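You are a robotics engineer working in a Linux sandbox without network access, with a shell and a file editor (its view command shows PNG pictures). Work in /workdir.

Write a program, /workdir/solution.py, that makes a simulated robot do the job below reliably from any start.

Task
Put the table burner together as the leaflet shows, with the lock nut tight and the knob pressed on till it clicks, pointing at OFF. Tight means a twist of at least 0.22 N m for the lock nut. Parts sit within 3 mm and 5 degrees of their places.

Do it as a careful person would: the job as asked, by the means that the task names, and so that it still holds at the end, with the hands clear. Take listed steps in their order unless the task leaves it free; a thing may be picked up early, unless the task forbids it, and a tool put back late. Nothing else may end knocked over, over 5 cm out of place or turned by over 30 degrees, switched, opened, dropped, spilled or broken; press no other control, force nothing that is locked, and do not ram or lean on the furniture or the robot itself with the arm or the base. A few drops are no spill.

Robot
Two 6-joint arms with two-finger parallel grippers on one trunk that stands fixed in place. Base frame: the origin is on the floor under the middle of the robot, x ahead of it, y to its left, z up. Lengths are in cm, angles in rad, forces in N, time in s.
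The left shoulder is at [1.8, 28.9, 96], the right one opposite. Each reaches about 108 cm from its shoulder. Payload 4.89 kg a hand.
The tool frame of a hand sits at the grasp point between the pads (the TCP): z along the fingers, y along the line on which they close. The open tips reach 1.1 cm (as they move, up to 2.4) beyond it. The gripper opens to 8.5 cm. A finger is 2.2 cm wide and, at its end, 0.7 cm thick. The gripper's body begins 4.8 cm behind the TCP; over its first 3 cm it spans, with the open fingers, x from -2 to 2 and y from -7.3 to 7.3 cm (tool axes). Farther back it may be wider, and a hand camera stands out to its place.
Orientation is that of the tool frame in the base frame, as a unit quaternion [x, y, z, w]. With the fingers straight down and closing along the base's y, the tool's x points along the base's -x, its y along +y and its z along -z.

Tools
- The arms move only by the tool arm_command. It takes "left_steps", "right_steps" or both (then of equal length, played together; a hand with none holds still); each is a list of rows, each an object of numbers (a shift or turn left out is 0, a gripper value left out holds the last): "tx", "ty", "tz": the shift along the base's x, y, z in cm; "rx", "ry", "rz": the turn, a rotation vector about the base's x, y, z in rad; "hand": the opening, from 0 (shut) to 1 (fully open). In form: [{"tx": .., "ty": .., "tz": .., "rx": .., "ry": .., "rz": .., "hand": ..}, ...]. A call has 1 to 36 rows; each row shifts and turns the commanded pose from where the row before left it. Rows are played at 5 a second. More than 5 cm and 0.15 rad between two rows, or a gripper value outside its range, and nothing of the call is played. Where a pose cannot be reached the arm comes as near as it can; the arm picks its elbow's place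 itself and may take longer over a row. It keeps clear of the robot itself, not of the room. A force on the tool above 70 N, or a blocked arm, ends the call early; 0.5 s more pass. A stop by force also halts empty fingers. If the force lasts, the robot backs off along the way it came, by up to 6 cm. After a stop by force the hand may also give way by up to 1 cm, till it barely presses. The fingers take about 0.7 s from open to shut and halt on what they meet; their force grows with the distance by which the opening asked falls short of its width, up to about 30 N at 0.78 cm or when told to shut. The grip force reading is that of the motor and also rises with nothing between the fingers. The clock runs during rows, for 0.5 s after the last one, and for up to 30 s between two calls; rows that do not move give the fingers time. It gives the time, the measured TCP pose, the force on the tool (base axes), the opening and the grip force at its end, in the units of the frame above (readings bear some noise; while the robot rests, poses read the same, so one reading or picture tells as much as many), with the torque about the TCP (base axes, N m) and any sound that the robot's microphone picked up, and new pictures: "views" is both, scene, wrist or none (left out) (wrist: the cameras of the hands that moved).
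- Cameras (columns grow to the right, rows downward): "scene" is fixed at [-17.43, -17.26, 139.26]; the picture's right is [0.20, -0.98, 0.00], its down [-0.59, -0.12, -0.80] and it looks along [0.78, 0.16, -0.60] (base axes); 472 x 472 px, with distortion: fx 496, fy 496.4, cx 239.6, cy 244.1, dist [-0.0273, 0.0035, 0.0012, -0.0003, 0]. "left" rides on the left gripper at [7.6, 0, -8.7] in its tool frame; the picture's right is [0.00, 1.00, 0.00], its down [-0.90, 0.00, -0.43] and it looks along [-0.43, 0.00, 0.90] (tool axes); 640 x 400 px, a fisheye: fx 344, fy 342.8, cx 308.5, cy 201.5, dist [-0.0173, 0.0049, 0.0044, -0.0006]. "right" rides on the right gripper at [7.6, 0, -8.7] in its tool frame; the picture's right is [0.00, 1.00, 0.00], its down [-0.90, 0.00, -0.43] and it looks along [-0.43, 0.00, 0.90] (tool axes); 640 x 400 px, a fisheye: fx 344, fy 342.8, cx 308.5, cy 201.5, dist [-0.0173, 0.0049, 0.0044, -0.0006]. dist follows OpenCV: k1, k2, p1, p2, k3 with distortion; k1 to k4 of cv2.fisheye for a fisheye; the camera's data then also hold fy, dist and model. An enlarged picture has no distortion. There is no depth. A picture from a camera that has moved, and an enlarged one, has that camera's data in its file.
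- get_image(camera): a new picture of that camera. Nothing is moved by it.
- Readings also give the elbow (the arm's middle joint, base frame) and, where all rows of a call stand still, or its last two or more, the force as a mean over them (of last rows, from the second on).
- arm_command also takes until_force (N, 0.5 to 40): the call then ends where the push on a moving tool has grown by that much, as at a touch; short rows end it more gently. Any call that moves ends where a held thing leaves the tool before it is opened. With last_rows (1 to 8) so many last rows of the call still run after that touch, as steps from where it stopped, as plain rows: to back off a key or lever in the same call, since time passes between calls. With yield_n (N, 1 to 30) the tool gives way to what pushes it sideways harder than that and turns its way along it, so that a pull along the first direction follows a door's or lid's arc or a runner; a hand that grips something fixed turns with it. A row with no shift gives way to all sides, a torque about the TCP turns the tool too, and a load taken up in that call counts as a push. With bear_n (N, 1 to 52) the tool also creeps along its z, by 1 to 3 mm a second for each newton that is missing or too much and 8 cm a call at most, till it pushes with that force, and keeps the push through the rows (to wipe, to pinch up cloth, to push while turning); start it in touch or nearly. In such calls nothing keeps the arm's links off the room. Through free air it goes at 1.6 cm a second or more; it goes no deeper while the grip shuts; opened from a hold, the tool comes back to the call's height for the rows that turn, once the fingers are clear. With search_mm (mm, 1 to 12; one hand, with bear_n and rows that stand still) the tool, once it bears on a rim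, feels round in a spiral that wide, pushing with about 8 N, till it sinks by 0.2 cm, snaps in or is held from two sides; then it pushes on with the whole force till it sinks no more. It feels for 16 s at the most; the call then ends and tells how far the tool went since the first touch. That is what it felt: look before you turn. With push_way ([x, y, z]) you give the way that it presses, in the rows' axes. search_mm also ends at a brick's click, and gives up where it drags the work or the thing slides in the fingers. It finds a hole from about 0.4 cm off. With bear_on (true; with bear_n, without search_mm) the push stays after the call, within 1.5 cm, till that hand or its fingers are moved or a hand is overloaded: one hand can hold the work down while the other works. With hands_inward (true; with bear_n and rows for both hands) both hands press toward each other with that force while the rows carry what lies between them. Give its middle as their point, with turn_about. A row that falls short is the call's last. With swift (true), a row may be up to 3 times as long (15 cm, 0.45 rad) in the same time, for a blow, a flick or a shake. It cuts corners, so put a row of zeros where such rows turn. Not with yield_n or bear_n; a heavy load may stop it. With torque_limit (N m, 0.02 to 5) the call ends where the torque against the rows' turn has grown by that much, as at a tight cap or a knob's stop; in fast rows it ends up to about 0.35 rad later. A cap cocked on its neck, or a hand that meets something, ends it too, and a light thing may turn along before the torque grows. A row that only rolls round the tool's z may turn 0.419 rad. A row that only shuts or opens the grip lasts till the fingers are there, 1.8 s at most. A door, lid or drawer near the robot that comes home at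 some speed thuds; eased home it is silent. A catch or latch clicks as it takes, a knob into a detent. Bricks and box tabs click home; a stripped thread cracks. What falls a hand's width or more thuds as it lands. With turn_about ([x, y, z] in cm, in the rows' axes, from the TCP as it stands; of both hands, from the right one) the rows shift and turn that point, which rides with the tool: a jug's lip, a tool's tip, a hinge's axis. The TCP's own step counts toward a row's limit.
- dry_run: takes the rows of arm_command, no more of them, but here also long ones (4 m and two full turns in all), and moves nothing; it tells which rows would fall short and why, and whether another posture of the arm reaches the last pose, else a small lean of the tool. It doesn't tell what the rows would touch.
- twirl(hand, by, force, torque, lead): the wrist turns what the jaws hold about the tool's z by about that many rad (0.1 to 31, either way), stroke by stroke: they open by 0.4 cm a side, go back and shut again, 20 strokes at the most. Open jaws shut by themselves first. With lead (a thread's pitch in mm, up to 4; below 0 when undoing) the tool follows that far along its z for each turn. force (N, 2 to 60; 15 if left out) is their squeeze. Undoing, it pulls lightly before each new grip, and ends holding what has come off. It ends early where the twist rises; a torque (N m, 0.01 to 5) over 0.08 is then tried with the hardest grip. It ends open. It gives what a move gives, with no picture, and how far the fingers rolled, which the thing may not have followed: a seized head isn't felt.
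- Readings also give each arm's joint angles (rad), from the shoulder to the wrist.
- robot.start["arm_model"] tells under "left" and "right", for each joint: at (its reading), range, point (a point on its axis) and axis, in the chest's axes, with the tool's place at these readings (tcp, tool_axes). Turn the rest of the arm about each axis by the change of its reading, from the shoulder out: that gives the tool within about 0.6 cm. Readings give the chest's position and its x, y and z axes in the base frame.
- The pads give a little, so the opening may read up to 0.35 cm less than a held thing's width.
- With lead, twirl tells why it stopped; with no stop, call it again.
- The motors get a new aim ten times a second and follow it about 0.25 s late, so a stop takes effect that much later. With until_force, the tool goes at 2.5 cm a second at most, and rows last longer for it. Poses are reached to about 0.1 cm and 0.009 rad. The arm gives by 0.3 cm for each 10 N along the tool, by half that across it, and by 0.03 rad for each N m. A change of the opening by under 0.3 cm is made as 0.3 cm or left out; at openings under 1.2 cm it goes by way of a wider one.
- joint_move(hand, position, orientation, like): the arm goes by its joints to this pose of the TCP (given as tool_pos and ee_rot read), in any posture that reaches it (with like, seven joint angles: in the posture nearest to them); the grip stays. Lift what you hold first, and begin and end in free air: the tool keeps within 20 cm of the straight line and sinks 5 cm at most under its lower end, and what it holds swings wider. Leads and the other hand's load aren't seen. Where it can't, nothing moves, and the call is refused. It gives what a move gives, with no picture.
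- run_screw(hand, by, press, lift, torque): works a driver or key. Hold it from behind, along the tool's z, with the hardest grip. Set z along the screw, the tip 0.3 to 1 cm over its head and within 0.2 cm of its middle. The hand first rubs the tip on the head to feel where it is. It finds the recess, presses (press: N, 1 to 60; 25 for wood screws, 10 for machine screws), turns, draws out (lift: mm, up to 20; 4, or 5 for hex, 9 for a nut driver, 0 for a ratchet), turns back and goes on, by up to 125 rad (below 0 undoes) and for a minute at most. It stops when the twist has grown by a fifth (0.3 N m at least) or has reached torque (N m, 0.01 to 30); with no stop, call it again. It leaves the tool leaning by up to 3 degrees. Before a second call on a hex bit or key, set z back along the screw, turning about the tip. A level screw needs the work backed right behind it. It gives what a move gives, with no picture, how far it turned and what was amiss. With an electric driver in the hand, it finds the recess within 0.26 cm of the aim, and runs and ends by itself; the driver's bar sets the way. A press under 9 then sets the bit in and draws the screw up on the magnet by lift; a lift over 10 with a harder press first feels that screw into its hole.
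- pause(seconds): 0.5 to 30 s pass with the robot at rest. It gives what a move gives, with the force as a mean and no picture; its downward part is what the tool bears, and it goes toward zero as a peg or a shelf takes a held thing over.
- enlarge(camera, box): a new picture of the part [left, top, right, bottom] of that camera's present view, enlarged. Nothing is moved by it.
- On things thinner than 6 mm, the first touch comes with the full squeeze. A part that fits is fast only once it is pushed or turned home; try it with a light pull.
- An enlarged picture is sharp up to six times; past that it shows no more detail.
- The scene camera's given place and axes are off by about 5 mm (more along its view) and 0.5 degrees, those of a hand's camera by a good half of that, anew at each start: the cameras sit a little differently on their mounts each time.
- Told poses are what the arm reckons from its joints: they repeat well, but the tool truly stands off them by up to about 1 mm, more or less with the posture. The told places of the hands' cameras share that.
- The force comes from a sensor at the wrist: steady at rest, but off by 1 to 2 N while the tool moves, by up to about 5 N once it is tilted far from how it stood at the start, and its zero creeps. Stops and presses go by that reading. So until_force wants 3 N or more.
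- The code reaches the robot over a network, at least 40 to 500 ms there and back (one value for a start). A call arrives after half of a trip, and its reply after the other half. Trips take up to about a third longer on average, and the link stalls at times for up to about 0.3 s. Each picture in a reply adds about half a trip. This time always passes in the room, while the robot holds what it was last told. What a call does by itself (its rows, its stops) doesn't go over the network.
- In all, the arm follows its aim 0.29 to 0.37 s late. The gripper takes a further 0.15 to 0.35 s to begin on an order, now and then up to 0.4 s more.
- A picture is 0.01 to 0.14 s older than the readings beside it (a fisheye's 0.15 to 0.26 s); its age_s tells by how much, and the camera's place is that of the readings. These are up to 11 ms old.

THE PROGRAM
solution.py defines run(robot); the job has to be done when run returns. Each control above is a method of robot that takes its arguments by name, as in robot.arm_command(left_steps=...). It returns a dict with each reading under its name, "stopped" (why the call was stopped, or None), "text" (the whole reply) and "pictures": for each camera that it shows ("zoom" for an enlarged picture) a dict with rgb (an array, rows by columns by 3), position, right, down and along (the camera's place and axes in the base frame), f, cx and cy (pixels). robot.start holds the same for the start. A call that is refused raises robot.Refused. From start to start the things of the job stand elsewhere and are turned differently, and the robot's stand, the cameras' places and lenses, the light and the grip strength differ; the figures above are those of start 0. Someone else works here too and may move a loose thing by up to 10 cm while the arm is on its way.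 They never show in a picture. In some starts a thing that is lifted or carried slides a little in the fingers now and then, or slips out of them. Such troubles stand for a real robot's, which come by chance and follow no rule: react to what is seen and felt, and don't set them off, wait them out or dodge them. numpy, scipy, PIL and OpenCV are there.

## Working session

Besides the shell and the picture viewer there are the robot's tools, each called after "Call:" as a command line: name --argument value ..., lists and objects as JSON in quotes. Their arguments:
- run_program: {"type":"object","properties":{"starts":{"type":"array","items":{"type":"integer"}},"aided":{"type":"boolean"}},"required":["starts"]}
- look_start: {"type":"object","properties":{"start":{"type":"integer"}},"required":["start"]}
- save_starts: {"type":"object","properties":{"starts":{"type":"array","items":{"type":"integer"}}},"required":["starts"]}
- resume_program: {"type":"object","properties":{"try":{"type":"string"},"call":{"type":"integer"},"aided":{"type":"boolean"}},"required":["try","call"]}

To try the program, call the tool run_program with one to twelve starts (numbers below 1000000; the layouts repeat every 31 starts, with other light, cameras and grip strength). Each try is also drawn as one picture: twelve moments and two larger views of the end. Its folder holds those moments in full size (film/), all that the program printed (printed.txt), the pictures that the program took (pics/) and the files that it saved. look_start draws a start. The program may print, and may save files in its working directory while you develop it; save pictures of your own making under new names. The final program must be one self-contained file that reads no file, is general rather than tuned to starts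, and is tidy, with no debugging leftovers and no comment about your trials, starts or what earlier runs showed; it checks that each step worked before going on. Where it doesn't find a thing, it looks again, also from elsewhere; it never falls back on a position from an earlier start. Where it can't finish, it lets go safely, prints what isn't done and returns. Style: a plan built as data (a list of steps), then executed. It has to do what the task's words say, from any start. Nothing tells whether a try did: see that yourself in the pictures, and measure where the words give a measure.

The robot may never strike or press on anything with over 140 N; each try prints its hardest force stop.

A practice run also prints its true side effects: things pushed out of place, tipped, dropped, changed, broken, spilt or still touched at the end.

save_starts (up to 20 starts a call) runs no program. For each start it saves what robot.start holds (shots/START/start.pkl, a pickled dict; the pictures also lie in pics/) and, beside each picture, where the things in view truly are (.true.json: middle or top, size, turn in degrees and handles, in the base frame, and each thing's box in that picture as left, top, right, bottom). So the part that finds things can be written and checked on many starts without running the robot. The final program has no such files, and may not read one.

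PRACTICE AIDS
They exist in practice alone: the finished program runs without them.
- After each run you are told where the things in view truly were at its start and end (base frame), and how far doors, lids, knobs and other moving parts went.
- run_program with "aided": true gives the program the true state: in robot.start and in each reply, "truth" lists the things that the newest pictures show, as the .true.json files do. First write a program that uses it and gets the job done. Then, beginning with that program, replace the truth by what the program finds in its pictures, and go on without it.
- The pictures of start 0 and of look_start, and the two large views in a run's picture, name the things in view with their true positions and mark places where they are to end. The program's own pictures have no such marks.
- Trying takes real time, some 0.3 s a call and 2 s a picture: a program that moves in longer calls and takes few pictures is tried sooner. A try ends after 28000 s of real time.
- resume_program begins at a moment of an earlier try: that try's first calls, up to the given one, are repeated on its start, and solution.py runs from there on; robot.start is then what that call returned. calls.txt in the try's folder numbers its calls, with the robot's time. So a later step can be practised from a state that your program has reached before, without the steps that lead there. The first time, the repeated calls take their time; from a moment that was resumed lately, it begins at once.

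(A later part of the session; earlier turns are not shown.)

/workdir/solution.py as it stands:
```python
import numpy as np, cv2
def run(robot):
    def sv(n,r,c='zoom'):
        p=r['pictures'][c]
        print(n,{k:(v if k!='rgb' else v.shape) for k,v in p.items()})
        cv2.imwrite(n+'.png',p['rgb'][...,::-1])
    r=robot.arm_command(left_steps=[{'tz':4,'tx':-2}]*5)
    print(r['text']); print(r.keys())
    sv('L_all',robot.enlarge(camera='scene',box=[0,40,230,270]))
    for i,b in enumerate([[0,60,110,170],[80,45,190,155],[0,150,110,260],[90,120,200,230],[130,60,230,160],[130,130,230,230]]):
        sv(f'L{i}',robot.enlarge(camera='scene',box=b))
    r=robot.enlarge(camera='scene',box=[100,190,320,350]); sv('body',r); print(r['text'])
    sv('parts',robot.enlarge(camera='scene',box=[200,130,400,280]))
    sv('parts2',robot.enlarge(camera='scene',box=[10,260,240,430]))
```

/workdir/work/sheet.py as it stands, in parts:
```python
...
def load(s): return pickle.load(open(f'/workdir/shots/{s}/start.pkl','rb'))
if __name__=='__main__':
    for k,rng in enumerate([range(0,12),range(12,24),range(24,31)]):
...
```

```bash
cd /workdir; python3 - <<'E'
import json,pickle
import numpy as np
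for s in range(31):
    T={};P={}
    for c in ['scene','left','right']:
        t=json.load(open(f'/workdir/shots/{s}/pics/000_{c}.true.json'))['things']
        for x in t:
            n=x['name']
            if n=='pan support': P[tuple(x['centre'])]=x
            else: T[n]=x
    print(s,[(k[0],k[1],v['yaw']) for k,v in P.items()], T['leaflet']['centre'],T['leaflet']['yaw'],T['leaflet']['tilt'],T['leaflet']['foot_top_z'])
print(set(k for s in range(31) for x in json.load(open(f'/workdir/shots/{s}/pics/000_scene.true.json'))['things'] for k in x))
for s in range(31):
    d=pickle.load(open(f'/workdir/shots/{s}/start.pkl','rb'))
    p=d['pictures']
    print(s,d['left_ee_rot'],d['right_ee_rot'],d['chest position'],p['right']['f'],p['right']['cx'],p['right']['cy'],p['right'].get('model'),p['scene']['f'],np.round(p['right']['position']-d['right_tool_pos'],2),p['right']['along'])
E
```

```text
0 [(90.3, -3.2, 179.0), (90.5, 1.2, 179.0), (90.6, 5.6, 179.0), (90.7, 10.0, 179.0)] [63.0, 26.5, 87.3] -6.0 0 [74.0, 100.5]
1 [(89.8, -19.9, 174.0), (90.2, -15.5, 174.0), (90.6, -11.1, 174.0), (91.1, -6.7, 174.0)] [49.9, 24.6, 87.3] 0.0 0 [74.0, 100.5]
2 [(91.5, -18.3, -170.0), (90.8, -13.9, -170.0), (90.1, -9.6, -170.0), (89.4, -5.3, -170.0)] [61.1, 24.4, 87.3] 0.0 0 [74.0, 100.5]
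3 [(91.3, -8.8, -178.0), (91.2, -4.4, -178.0), (91.1, 0.0, -178.0), (91.0, 4.4, -178.0)] [49.2, 24.8, 87.3] 0.0 0 [74.0, 100.5]
4 [(90.5, -8.5, -175.0), (90.2, -4.1, -175.0), (89.8, 0.3, -175.0), (89.4, 4.7, -175.0)] [62.1, 27.4, 87.3] -6.0 0 [74.0, 100.5]
5 [(93.0, -13.3, -177.0), (92.8, -9.0, -177.0), (92.6, -4.6, -177.0), (92.4, -0.2, -177.0)] [61.3, 26.5, 87.3] 0.0 0 [74.0, 100.5]
6 [(89.9, -10.4, 173.0), (90.4, -6.1, 173.0), (91.0, -1.7, 173.0), (91.5, 2.7, 173.0)] [56.8, 25.8, 87.3] -4.0 0 [74.0, 100.5]
7 [(89.9, -6.3, 174.0), (90.3, -1.9, 174.0), (90.8, 2.5, 174.0), (91.2, 6.9, 174.0)] [58.0, 26.4, 87.3] 1.0 0 [74.0, 100.5]
8 [(90.7, -4.0, -175.0), (90.3, 0.4, -175.0), (89.9, 4.8, -175.0), (89.6, 9.1, -175.0)] [65.5, 25.3, 87.3] -2.0 0 [74.0, 100.5]
9 [(92.6, -6.0, -170.0), (91.8, -1.7, -170.0), (91.0, 2.7, -170.0), (90.2, 7.0, -170.0)] [57.1, 24.4, 87.3] 4.0 0 [74.0, 100.5]
10 [(90.7, -16.0, -178.0), (90.6, -11.6, -178.0), (90.4, -7.2, -178.0), (90.3, -2.8, -178.0)] [64.5, 26.9, 87.3] 0.0 0 [74.0, 100.5]
11 [(90.0, -6.5, -177.0), (89.8, -2.1, -177.0), (89.5, 2.3, -177.0), (89.3, 6.6, -177.0)] [59.9, 25.5, 87.3] -6.0 0 [74.0, 100.5]
12 [(90.2, -7.8, -178.0), (90.1, -3.4, -178.0), (89.9, 0.9, -178.0), (89.8, 5.3, -178.0)] [56.0, 24.2, 87.3] 1.0 0 [74.0, 100.5]
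13 [(89.5, -10.9, -178.0), (89.4, -6.5, -178.0), (89.3, -2.1, -178.0), (89.1, 2.3, -178.0)] [58.1, 26.9, 87.3] -8.0 0 [74.0, 100.5]
14 [(92.3, -11.6, -172.0), (91.7, -7.2, -172.0), (91.1, -2.8, -172.0), (90.5, 1.5, -172.0)] [51.6, 35.5, 81.6] -42.0 99 [70.0, 93.1]
15 [(92.5, -15.9, -176.0), (92.2, -11.6, -176.0), (91.8, -7.2, -176.0), (91.5, -2.8, -176.0)] [58.1, 25.2, 87.3] -7.0 0 [74.0, 100.5]
16 [(89.9, -5.2, 173.0), (90.4, -0.8, 173.0), (90.9, 3.5, 173.0), (91.4, 7.9, 173.0)] [66.6, 24.4, 87.3] 2.0 0 [74.0, 100.5]
17 [(92.3, -16.4, -179.0), (92.2, -12.0, -179.0), (92.2, -7.6, -179.0), (92.1, -3.2, -179.0)] [56.8, 26.5, 87.3] -11.0 0 [74.0, 100.5]
18 [(90.2, -7.1, 171.0), (90.9, -2.7, 171.0), (91.5, 1.6, 171.0), (92.2, 6.0, 171.0)] [67.0, 24.5, 87.3] -2.0 0 [74.0, 100.5]
19 [(90.2, -3.8, 177.0), (90.4, 0.6, 177.0), (90.6, 5.0, 177.0), (90.8, 9.4, 177.0)] [54.3, 27.3, 87.3] -8.0 0 [74.0, 100.5]
20 [(90.2, -9.0, 168.0), (91.1, -4.7, 168.0), (92.0, -0.4, 168.0), (93.0, 3.9, 168.0)] [64.1, 25.2, 87.3] 1.0 0 [74.0, 100.5]
21 [(91.8, -8.0, -179.0), (91.7, -3.6, -179.0), (91.6, 0.8, -179.0), (91.6, 5.2, -179.0)] [59.2, 28.2, 87.3] 6.0 0 [74.0, 100.5]
22 [(90.5, -17.9, 177.0), (90.7, -13.5, 177.0), (91.0, -9.1, 177.0), (91.2, -4.7, 177.0)] [64.7, 25.8, 87.3] 5.0 0 [74.0, 100.5]
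23 [(90.5, -5.6, -177.0), (90.3, -1.2, -177.0), (90.1, 3.2, -177.0), (89.9, 7.6, -177.0)] [65.0, 27.2, 87.3] 4.0 0 [74.0, 100.5]
24 [(89.9, -4.0, 169.0), (90.7, 0.3, 169.0), (91.5, 4.6, 169.0), (92.4, 8.9, 169.0)] [64.9, 27.4, 87.3] -9.0 0 [74.0, 100.5]
25 [(89.6, -13.2, 165.0), (90.7, -8.9, 165.0), (91.8, -4.7, 165.0), (93.0, -0.4, 165.0)] [57.5, 27.6, 87.3] -3.0 0 [74.0, 100.5]
26 [(90.9, -6.2, 175.0), (91.2, -1.8, 175.0), (91.6, 2.6, 175.0), (91.9, 6.9, 175.0)] [66.6, 26.2, 87.3] -4.0 0 [74.0, 100.5]
27 [(91.8, 2.5, -175.0), (91.5, 6.8, -175.0), (91.1, 11.2, -175.0), (90.7, 15.6, -175.0)] [73.6, 39.2, 81.6] 43.0 99 [70.0, 93.1]
28 [(90.4, -1.0, -175.0), (90.0, 3.4, -175.0), (89.6, 7.7, -175.0), (89.2, 12.1, -175.0)] [54.3, 27.9, 87.3] -10.0 0 [74.0, 100.5]
29 [(90.2, -5.9, 175.0), (90.6, -1.5, 175.0), (91.0, 2.9, 175.0), (91.4, 7.3, 175.0)] [52.7, 28.3, 87.3] -6.0 0 [74.0, 100.5]
30 [(90.4, -10.0, 179.0), (90.5, -5.7, 176.0), (90.7, -1.4, 179.0), (90.8, 3.2, 178.0)] [82.0, 9.2, 91.6] -119.0 16 [74.0, 109.2]
{'name', 'box', 'size', 'foot_top_z', 'yaw', 'centre', 'tilt'}
0 [0.0, 1.0, -0.001, 0.0] [0.0, 1.0, 0.0, 0.0] [0.0, 0.02, 96.01] 344.0 308.5 201.5 fisheye 496.0 [-7.68  0.01  8.69] [ 0.4289  0.0018 -0.9034]
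1 [0.0, 1.0, 0.0, 0.0] [0.0, 1.0, 0.0, 0.0] [0.01, 0.0, 96.0] 344.0 308.5 201.5 fisheye 625.7 [-7.67  0.02  8.66] [ 4.313e-01 -1.000e-04 -9.023e-01]
2 [-0.001, 1.0, 0.0, 0.0] [0.0, 1.0, 0.0, 0.0] [-0.01, 0.01, 96.0] 344.0 308.5 201.5 fisheye 483.2 [-7.65 -0.04  8.65] [ 4.300e-01 -3.000e-04 -9.028e-01]
3 [0.0, 1.0, 0.0, -0.001] [0.0, 1.0, 0.0, 0.0] [0.0, -0.02, 96.0] 344.0 308.5 201.5 fisheye 399.1 [-7.67 -0.03  8.64] [ 4.303e-01  2.000e-04 -9.027e-01]
4 [0.0, 1.0, 0.0, 0.0] [0.0, 1.0, 0.0, 0.0] [-0.0, 0.01, 95.99] 344.0 308.5 201.5 fisheye 457.3 [-7.6  -0.06  8.66] [ 4.310e-01 -2.000e-04 -9.024e-01]
5 [0.0, 1.0, 0.0, 0.0] [0.0, 1.0, 0.0, 0.0] [-0.03, -0.01, 96.01] 344.0 308.5 201.5 fisheye 625.7 [-7.47 -0.04  8.2 ] [ 4.302e-01  5.000e-04 -9.028e-01]
6 [-0.001, 1.0, -0.001, 0.0] [0.0, 1.0, 0.0, 0.0] [-0.0, -0.01, 95.99] 344.0 308.5 201.5 fisheye 545.0 [-7.64 -0.05  8.66] [ 4.310e-01 -2.000e-04 -9.024e-01]
7 [0.0, 1.0, 0.0, 0.0] [0.0, 1.0, -0.002, 0.0] [0.0, 0.01, 95.98] 344.0 308.5 201.5 fisheye 541.2 [-7.68  0.07  8.66] [ 0.4306 -0.0035 -0.9025]
8 [0.0, 1.0, 0.0, 0.0] [0.0, 1.0, -0.001, 0.0] [-0.01, -0.01, 95.98] 344.0 308.5 201.5 fisheye 567.3 [-7.66  0.06  8.67] [ 0.4288 -0.0023 -0.9034]
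9 [0.0, 1.0, -0.001, 0.0] [0.0, 1.0, -0.001, 0.001] [0.01, -0.01, 95.98] 344.0 308.5 201.5 fisheye 504.3 [-7.59  0.01  8.66] [ 0.4326 -0.0014 -0.9016]
10 [0.0, 1.0, 0.0, 0.001] [0.0, 1.0, -0.001, 0.0] [-0.01, -0.01, 96.01] 344.0 308.5 201.5 fisheye 478.8 [-7.69  0.02  8.67] [ 0.4301 -0.0033 -0.9028]
11 [0.0, 1.0, 0.0, 0.0] [0.0, 1.0, 0.0, 0.0] [-0.02, -0.01, 96.0] 344.0 308.5 201.5 fisheye 409.4 [-7.64 -0.04  8.67] [ 4.298e-01  1.000e-04 -9.030e-01]
12 [0.0, 1.0, 0.001, -0.001] [0.0, 1.0, 0.0, 0.0] [0.0, 0.0, 95.98] 344.0 308.5 201.5 fisheye 395.3 [-7.6  -0.01  8.67] [ 4.305e-01  9.000e-04 -9.026e-01]
13 [0.0, 1.0, 0.0, 0.0] [0.0, 1.0, 0.0, 0.0] [-0.0, 0.02, 96.0] 344.0 308.5 201.5 fisheye 459.1 [-7.68 -0.02  8.67] [ 4.306e-01 -7.000e-04 -9.025e-01]
14 [0.0, 1.0, -0.001, 0.0] [0.0, 1.0, 0.0, 0.0] [0.03, 0.01, 95.99] 344.0 308.5 201.5 fisheye 424.1 [-7.61 -0.05  8.64] [ 4.294e-01  4.000e-04 -9.031e-01]
15 [0.0, 1.0, 0.0, 0.0] [0.0, 1.0, 0.0, 0.0] [-0.01, 0.01, 96.01] 344.0 308.5 201.5 fisheye 497.0 [-7.68 -0.01  8.66] [ 0.4301 -0.0013 -0.9028]
16 [0.0, 1.0, 0.0, 0.0] [0.0, 1.0, 0.0, 0.0] [-0.02, 0.01, 95.99] 344.0 308.5 201.5 fisheye 447.6 [-7.63 -0.05  8.67] [ 0.4302 -0.0012 -0.9027]
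17 [-0.001, 1.0, 0.0, 0.0] [0.001, 1.0, 0.0, 0.001] [-0.01, 0.02, 96.0] 344.0 308.5 201.5 fisheye 526.8 [-7.71 -0.04  8.63] [ 0.4308 -0.002  -0.9025]
18 [0.0, 1.0, 0.0, 0.0] [0.0, 1.0, 0.0, 0.0] [-0.01, -0.01, 96.0] 344.0 308.5 201.5 fisheye 625.7 [-7.61 -0.05  8.66] [ 0.4315  0.     -0.9021]
19 [-0.001, 1.0, 0.0, 0.0] [0.002, 1.0, 0.001, 0.0] [-0.01, -0.01, 95.99] 344.0 308.5 201.5 fisheye 377.8 [-7.64 -0.05  8.64] [ 4.292e-01  8.000e-04 -9.032e-01]
20 [0.0, 1.0, 0.0, 0.001] [0.0, 1.0, 0.0, 0.0] [-0.01, -0.02, 95.99] 344.0 308.5 201.5 fisheye 396.3 [-7.61  0.06  8.66] [ 0.43   -0.0017 -0.9028]
21 [0.0, 1.0, 0.0, 0.0] [0.0, 1.0, -0.002, 0.001] [-0.01, 0.01, 96.0] 344.0 308.5 201.5 fisheye 417.0 [-7.6   0.01  8.64] [ 0.4302 -0.002  -0.9028]
22 [0.0, 1.0, 0.0, 0.0] [0.0, 1.0, -0.001, 0.001] [-0.01, 0.02, 95.98] 344.0 308.5 201.5 fisheye 625.7 [-7.67  0.02  8.65] [ 0.4312 -0.0019 -0.9023]
23 [0.0, 1.0, -0.001, 0.0] [0.0, 1.0, 0.0, 0.0] [-0.02, -0.01, 95.99] 344.0 308.5 201.5 fisheye 604.3 [-7.65 -0.03  8.66] [ 0.4315  0.0012 -0.9021]
24 [-0.001, 1.0, -0.001, 0.0] [0.0, 1.0, 0.0, 0.0] [0.01, -0.01, 96.01] 344.0 308.5 201.5 fisheye 415.0 [-7.7  -0.02  8.66] [ 4.294e-01  2.000e-04 -9.032e-01]
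25 [0.0, 1.0, 0.0, 0.001] [0.0, 1.0, 0.0, 0.0] [-0.01, 0.0, 96.01] 344.0 308.5 201.5 fisheye 422.8 [-7.68 -0.03  8.65] [ 4.308e-01  3.000e-04 -9.025e-01]
26 [0.001, 1.0, 0.0, 0.0] [0.0, 1.0, 0.0, 0.001] [-0.01, -0.01, 96.01] 344.0 308.5 201.5 fisheye 422.2 [-7.68  0.03  8.65] [ 4.318e-01  5.000e-04 -9.020e-01]
27 [0.001, 1.0, 0.0, 0.0] [0.0, 1.0, 0.0, 0.0] [-0.01, 0.01, 96.01] 344.0 308.5 201.5 fisheye 420.7 [-7.73  0.02  8.66] [ 4.314e-01  2.000e-04 -9.022e-01]
28 [0.0, 1.0, -0.001, 0.0] [0.0, 1.0, 0.0, 0.001] [0.0, 0.02, 95.99] 344.0 308.5 201.5 fisheye 419.6 [-7.66  0.01  8.67] [ 4.298e-01  1.000e-04 -9.029e-01]
29 [0.0, 1.0, 0.0, 0.0] [0.0, 1.0, 0.0, 0.0] [-0.0, -0.01, 96.01] 344.0 308.5 201.5 fisheye 457.5 [-7.65 -0.04  8.68] [ 4.299e-01 -3.000e-04 -9.029e-01]
30 [0.0, 1.0, 0.0, 0.001] [0.0, 1.0, 0.0, 0.0] [-0.02, 0.0, 96.02] 344.0 308.5 201.5 fisheye 258.7 [-7.6   0.03  8.65] [ 4.313e-01 -7.000e-04 -9.022e-01]
```

```bash
cd /workdir; python3 - <<'E'
import cv2,numpy as np,pickle
ims=[]
for s in [30,14,27]:
    d=pickle.load(open(f'shots/{s}/start.pkl','rb'))['pictures']
    ims.append(np.hstack([cv2.resize(d['scene']['rgb'],(400,400)),d['left']['rgb'],d['right']['rgb']]))
cv2.imwrite('work/a.png',np.vstack(ims)[...,::-1])
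E
```

```text
(no output)
```

View /workdir/work/a.png

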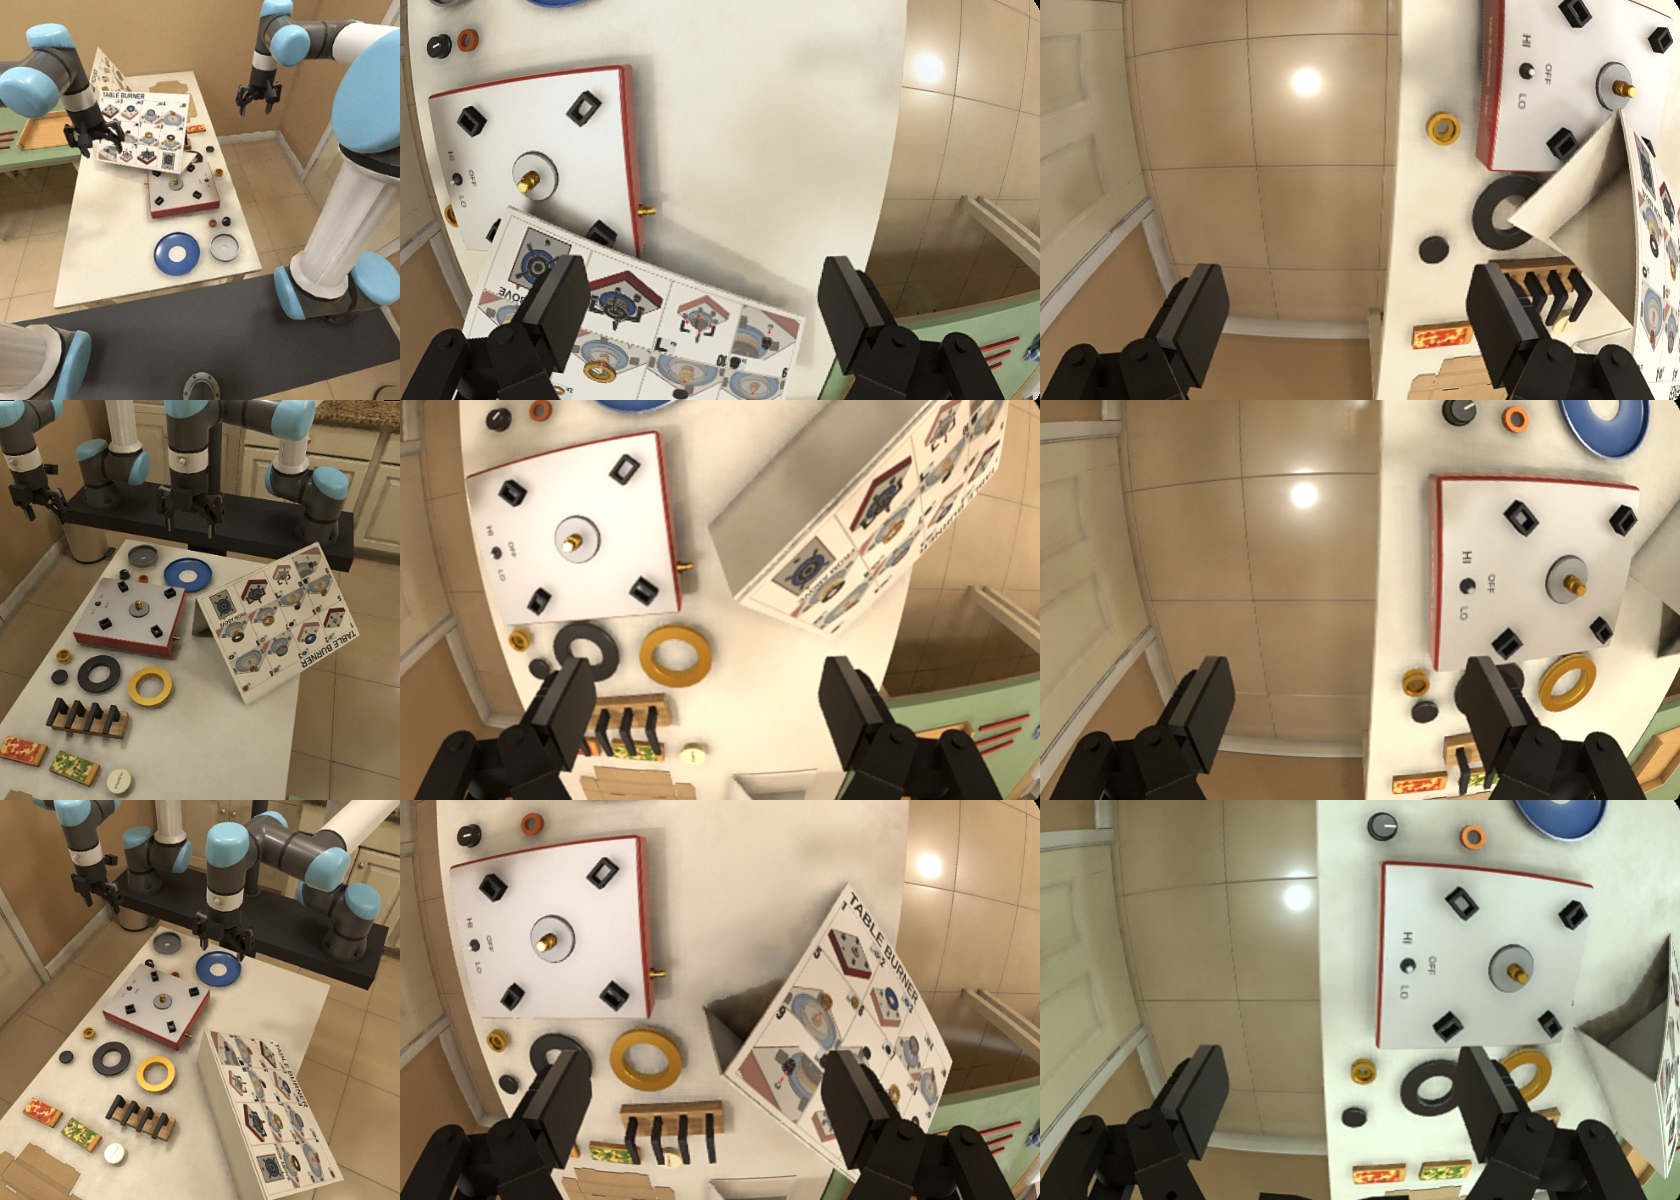

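```bash
cd /workdir; cat > work/dev.py <<'E'
import numpy as np, cv2, pickle
from scipy.spatial.transform import Rotation as Rot
DOWN=np.diag([-1.,1,-1])
def Rz(a): return Rot.from_euler('z',a,degrees=True).as_matrix()
def Ry(a): return Rot.from_euler('y',a,degrees=True).as_matrix()
class D:
    def __init__(s,robot):
        s.r=robot; s.last=robot.start; s.T={}; s.note(robot.start); s.shots=[]
    def note(s,r):
        if 'right_tool_pos' in r: s.last=r
        for t in r.get('truth',[]) or []:
            if t['name']=='pan support':
                s.T.setdefault('sup',{})[round(t['centre'][1])]=t
            else: s.T[t['name']]=t
        return r
    def pose(s,h='right'):
        return np.array(s.last[h+'_tool_pos']),Rot.from_quat(s.last[h+'_ee_rot']).as_matrix()
    def go(s,p,R=None,h='right',hand=None,step=4.0,**kw):
        p0,R0=s.pose(h)
        if R is None: R=R0
        d=np.array(p,float)-p0; w=Rot.from_matrix(R@R0.T).as_rotvec()
        n=int(max(1,np.ceil(np.linalg.norm(d)/step),np.ceil(np.linalg.norm(w)/0.14)))
        row=dict(zip(['tx','ty','tz','rx','ry','rz'],map(float,np.r_[d,w]/n)))
        if hand is not None: row['hand']=hand
        while n>0:
            k=min(n,36); n-=k
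            r=s.note(s.r.arm_command(**{h+'_steps':[row]*k},**kw))
            if r['stopped']: print('STOP',r['stopped']); break
        return r
    def cam(s,h='right'):
        p,R=s.pose(h); return p+R@[7.6,0,-8.7]
    def pic(s,name,h='right'):
        r=s.note(s.r.get_image(camera=h)); p=r['pictures'][h]; s.keep(name,p); s.full=p; return p
    def keep(s,name,p):
        q=dict(p); q['name']=name; q['pose']=s.pose(); q['width']=s.last['right_width']; s.shots.append(q)
        cv2.imwrite(name+'.png',p['rgb'][...,::-1])
    def proj(s,p,X):
        v=np.atleast_2d(X)-p['position']; c=np.c_[v@p['right'],v@p['down'],v@p['along']]
        if p.get('model')=='fisheye':
            r=np.hypot(c[:,0],c[:,1]); t=np.arctan2(r,c[:,2]); k=p['dist']
            td=t*(1+k[0]*t**2+k[1]*t**4+k[2]*t**6+k[3]*t**8)
            return np.c_[p['cx']+p['f']*td*c[:,0]/r,p['cy']+p['fy']*td*c[:,1]/r]
        return np.c_[p['cx']+p['f']*c[:,0]/c[:,2],p['cy']+p['f']*c[:,1]/c[:,2]]
    def zoom(s,name,X,rad,h='right',full=None):
        p=full or s.full; u=s.proj(p,X)[0]; e=p['f']*rad/np.linalg.norm(np.array(X)-p['position'])
        H,W=p['rgb'].shape[:2]
        box=[int(max(0,u[0]-e*W/H)),int(max(0,u[1]-e)),int(min(W,u[0]+e*W/H)),int(min(H,u[1]+e))]
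        r=s.note(s.r.enlarge(camera=h,box=box)); z=r['pictures']['zoom']; s.keep(name,z)
        print(name,box,z['rgb'].shape,z['f'],z['cx'],z['cy'],z['along'],r['text'][:80]); return z
    def aim(s,X,dist,yaw=0,pitch=0):
        R=Rz(yaw)@Ry(pitch)@DOWN
        al=R@np.array([-0.43,0,0.903]); c=np.array(X)-al*dist
        return s.go(c-R@[7.6,0,-8.7],R)
    def save(s): pickle.dump(dict(shots=s.shots,T=s.T),open('shots.pkl','wb'))
    def park(s):
        p,R=s.pose('left'); s.go(p+[0,0,18],h='left'); s.go([35,50,125],h='left')
E
cat > work/e1.py <<'E'
def run(robot):
    d=D(robot); d.park()
    T=d.T
    d.go([55,-10,110],DOWN); d.pic('over')
    b=np.array(T['burner body']['centre']); yaw=T['burner body']['yaw']
    def B(x,y,z): return np.r_[(b+Rz(yaw)@[x,y,0])[:2],z]
    print(T['burner body'])
    for nm,X,rad in [('stem',B(0,3,81.5),3.8),('spindle',B(0,-11,80.5),2.5),('sock',B(-7.3,-4.3,80),2.5)]:
        for k,(yw,pt) in enumerate([(0,25),(0,-10),(90,-10)]):
            d.aim(X,19,yw,pt); d.pic(f'{nm}{k}f'); d.zoom(f'{nm}{k}',X,rad)
    d.go([50,-10,105],DOWN)
    for n,rad in [('lock nut',2.2),('gas knob',2.5),('small flame crown',2.5),('small enamel disc',2.7),('burner base',6.5),('drip dish',9),('large flame crown',6.5),('enamel ring',6.5)]:
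        X=np.array(T[n]['centre']); nm=n.replace(' ','_')
        for k,(yw,pt) in enumerate([(0,15),(0,-15)]):
            if X[0]<45: yw=150 if k else 0
            if X[0]>80 and k==0: pt=0
            p,_=d.pose(); d.go([p[0],p[1],100])
            d.aim(X,27 if rad>5 else 24,yw,pt); d.pic(f'{nm}{k}f'); d.zoom(f'{nm}{k}',X,rad)
            p,_=d.pose(); d.go([p[0],p[1],100],DOWN)
    X=np.array(T['sup'][min(T['sup'])]['centre'])
    for k,(yw,pt) in enumerate([(0,-10),(70,-25)]):
        d.aim(X,25,yw,pt); d.pic(f'sup{k}f'); d.zoom(f'sup{k}',X,6)
    d.save()
E
cat work/dev.py work/e1.py > solution.py
```

```text
(no output)
```

Call:
run_program --starts '[22]' --aided true

```text
start 22: the program ran to its end; ended at 151 s after 118 calls; force stops 0; side effects: none; picture: runs/005_start22/film.png
truly, at the start (base frame, cm): burner body middle [57.0, -5.0, 78.8], turned -1.0 degrees; pan support middle [90.5, -17.9, 78.1], turned 177.0 degrees; pan support middle [90.7, -13.5, 78.1], turned 177.0 degrees; pan support middle [91.0, -9.1, 78.1], turned 177.0 degrees; pan support middle [91.2, -4.7, 78.1], turned 177.0 degrees; drip dish middle [32.3, 2.5, 74.7], turned 10.0 degrees; burner base middle [29.5, -17.3, 75.0], turned 13.0 degrees; small flame crown middle [74.5, -22.3, 75.0], turned 0.0 degrees; small enamel disc middle [80.3, -20.5, 74.7], turned -4.0 degrees; large flame crown middle [78.3, 6.5, 75.0], turned -1.0 degrees; enamel ring middle [77.5, -9.3, 74.7], turned -2.0 degrees; lock nut middle [40.9, -14.5, 74.6], turned -4.0 degrees; gas knob middle [39.2, -21.1, 75.1], turned 1.0 degrees; leaflet middle [64.7, 25.8, 87.3], turned 5.0 degrees
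truly, at the end (base frame, cm): burner body middle [57.0, -5.0, 78.8], turned -1.0 degrees; pan support middle [90.5, -17.9, 78.1], turned 177.0 degrees; pan support middle [90.7, -13.5, 78.1], turned 177.0 degrees; pan support middle [91.0, -9.1, 78.1], turned 177.0 degrees; pan support middle [91.2, -4.7, 78.1], turned 177.0 degrees; drip dish middle [32.3, 2.5, 74.7], turned 10.0 degrees; burner base middle [29.5, -17.3, 75.0], turned 13.0 degrees; small flame crown middle [74.5, -22.3, 75.0], turned 0.0 degrees; small enamel disc middle [80.3, -20.5, 74.7], turned -4.0 degrees; large flame crown middle [78.3, 6.5, 75.0], turned -1.0 degrees; enamel ring middle [77.5, -9.3, 74.7], turned -2.0 degrees; lock nut middle [40.9, -14.5, 74.6], turned -4.0 degrees; gas knob middle [39.2, -21.1, 75.1], turned 1.0 degrees; drying block middle [89.5, -11.2, 75.2], turned -3.0 degrees; tomato pizza slice middle [101.0, -17.0, 74.8], turned 3.0 degrees; spinach pizza slice middle [101.0, -3.5, 74.8], turned -3.0 degrees
58, 171, 359, 234] (640, 640, 3) 2157.4 319.8 313.6 [ 0.1847 -0.0019 -0.9829] 6.27 times; it has an f, cx and cy of its own
lock_nut1 [257, 169, 358, 232] (640, 640, 3) 2157.4 326.6 326.6 [-0.5634  0.3229 -0.7604] 6.27 times; it has an f, cx and cy of its own
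gas_knob0 [250, 165, 365, 237] (640, 640, 3) 1887.3 325.3 322.8 [ 0.1856 -0.0019 -0.9826] 5.49 times; it has an f, cx and cy of its own
gas_knob1 [250, 164, 365, 236] (640, 640, 3) 1887.3 325.3 328.2 [-0.5635  0.3226 -0.7605] 5.49 times; it has an f, cx and cy of its own
small_flame_crown0 [251, 167, 366, 239] (640, 640, 3) 1889.9 319.8 311.4 [ 0.1837 -0.002  -0.983 ] 5.49 times; it has an f, cx and cy of its own
small_flame_crown1 [251, 166, 366, 238] (640, 640, 3) 1889.9 319.8 316.9 [ 6.503e-01 -4.000e-04 -7.597e-01] 5.49 times; it has an f, cx and cy of its own
small_enamel_disc0 [245, 166, 368, 243] (640, 640, 3) 1762.0 330.4 303.7 [ 0.4261  0.0017 -0.9046] 5.12 times; it has an f, cx and cy of its own
small_enamel_disc1 [246, 163, 370, 241] (640, 640, 3) 1746.9 322.2 317.1 [ 0.6506 -0.001  -0.7594] 5.08 times; it has an f, cx and cy of its own
burner_base0 [175, 118, 440, 284] (640, 640, 3) 769.3 322.6 321.0 [ 0.1832 -0.0017 -0.9831] 2.24 times; it has an f, cx and cy of its own
burner_base1 [175, 117, 441, 283] (640, 640, 3) 766.1 321.2 323.6 [-0.5632  0.3286 -0.7582] 2.23 times; it has an f, cx and cy of its own
drip_dish0 [126, 88, 492, 317] (640, 640, 3) 515.9 318.8 317.9 [ 0.1783 -0.0048 -0.984 ] 1.50 times; it has an f, cx and cy of its own
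drip_dish1 [123, 87, 490, 317] (640, 640, 3) 514.2 324.2 318.9 [-0.5628  0.3184 -0.7628] 1.49 times; it has an f, cx and cy of its own
large_flame_crown0 [185, 145, 442, 306] (640, 640, 3) 785.8 306.0 257.9 [ 0.205   0.0037 -0.9788] 2.28 times; it has an f, cx and cy of its own
large_flame_crown1 [176, 120, 440, 285] (640, 640, 3) 772.7 321.2 317.2 [ 0.647   0.003  -0.7625] 2.25 times; it has an f, cx and cy of its own
enamel_ring0 [175, 119, 441, 285] (640, 640, 3) 766.1 321.2 318.6 [ 0.1784 -0.0026 -0.984 ] 2.23 times; it has an f, cx and cy of its own
enamel_ring1 [176, 119, 441, 284] (640, 640, 3) 770.1 319.8 319.8 [ 0.6512 -0.0016 -0.7589] 2.24 times; it has an f, cx and cy of its own
sup0 [176, 119, 440, 284] (640, 640, 3) 773.5 321.2 319.8 [ 5.809e-01 -6.000e-04 -8.140e-01] 2.25 times; it has an f, cx and cy of its own
sup1 [174, 117, 439, 283] (640, 640, 3) 768.9 325.2 323.6 [ 0.2615  0.7279 -0.6338] 2.24 times; it has an f, cx and cy of its own
```

```bash
cd /workdir; cat > work/mont.py <<'E'
import sys,cv2,numpy as np
# usage: mont.py cols size files...
def mont(ims,cols,size,out='/workdir/work/a.png',names=None):
    T=[]
    for i,im in enumerate(ims):
        s=size/im.shape[1]
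        im=cv2.resize(im,None,fx=s,fy=s,interpolation=cv2.INTER_AREA if s<1 else cv2.INTER_CUBIC)[:, :size].copy()
        if names: cv2.putText(im,names[i],(4,16),0,0.5,(0,255,255),1)
        T.append(im)
    rows=[]
    for i in range(0,len(T),cols):
        r=T[i:i+cols]; H=max(t.shape[0] for t in r)
        r=[np.pad(t,((0,H-t.shape[0]),(0,size-t.shape[1]),(0,0))) for t in r]
        while len(r)<cols: r.append(r[0]*0)
        rows.append(np.hstack(r))
    cv2.imwrite(out,np.vstack(rows))
if __name__=='__main__':
    f=sys.argv[3:]
    mont([cv2.imread(x) for x in f],int(sys.argv[1]),int(sys.argv[2]),names=[x.split('/')[-1][:-4] for x in f])
E
cd runs/005_start22; python3 ../../work/mont.py 3 520 stem?.png spindle?.png sock?.png
```

```text
(no output)
```

View /workdir/work/a.png

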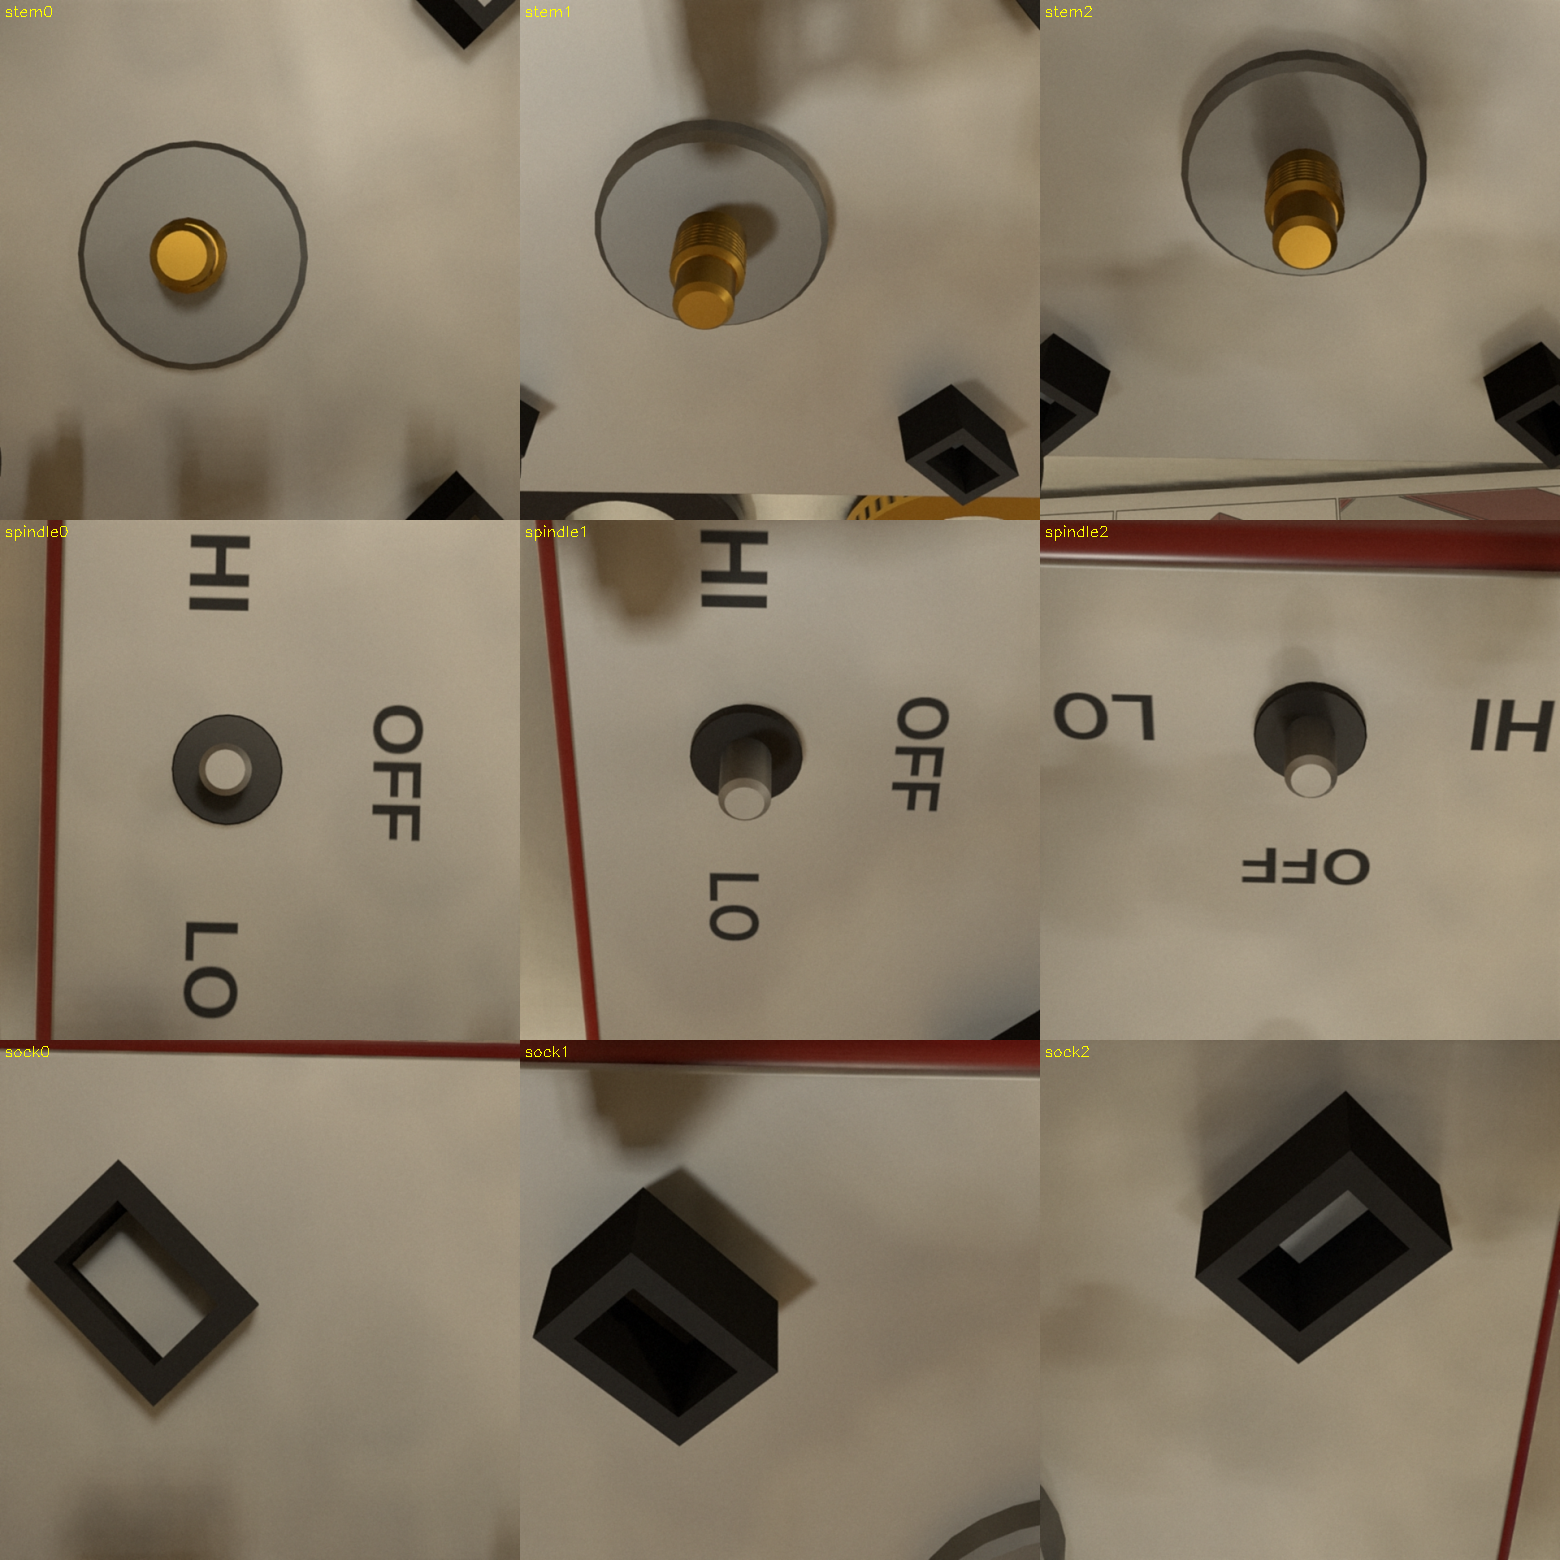

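```bash
cd /workdir/runs/005_start22; python3 ../../work/mont.py 4 400 lock_nut?.png gas_knob?.png small_flame_crown?.png small_enamel_disc?.png burner_base?.png drip_dish?.png large_flame_crown?.png enamel_ring?.png; cp ../../work/a.png ../../work/b.png;  python3 ../../work/mont.py 2 640 sup?.png over.png sup0f.png
```

```text
(no output)
```

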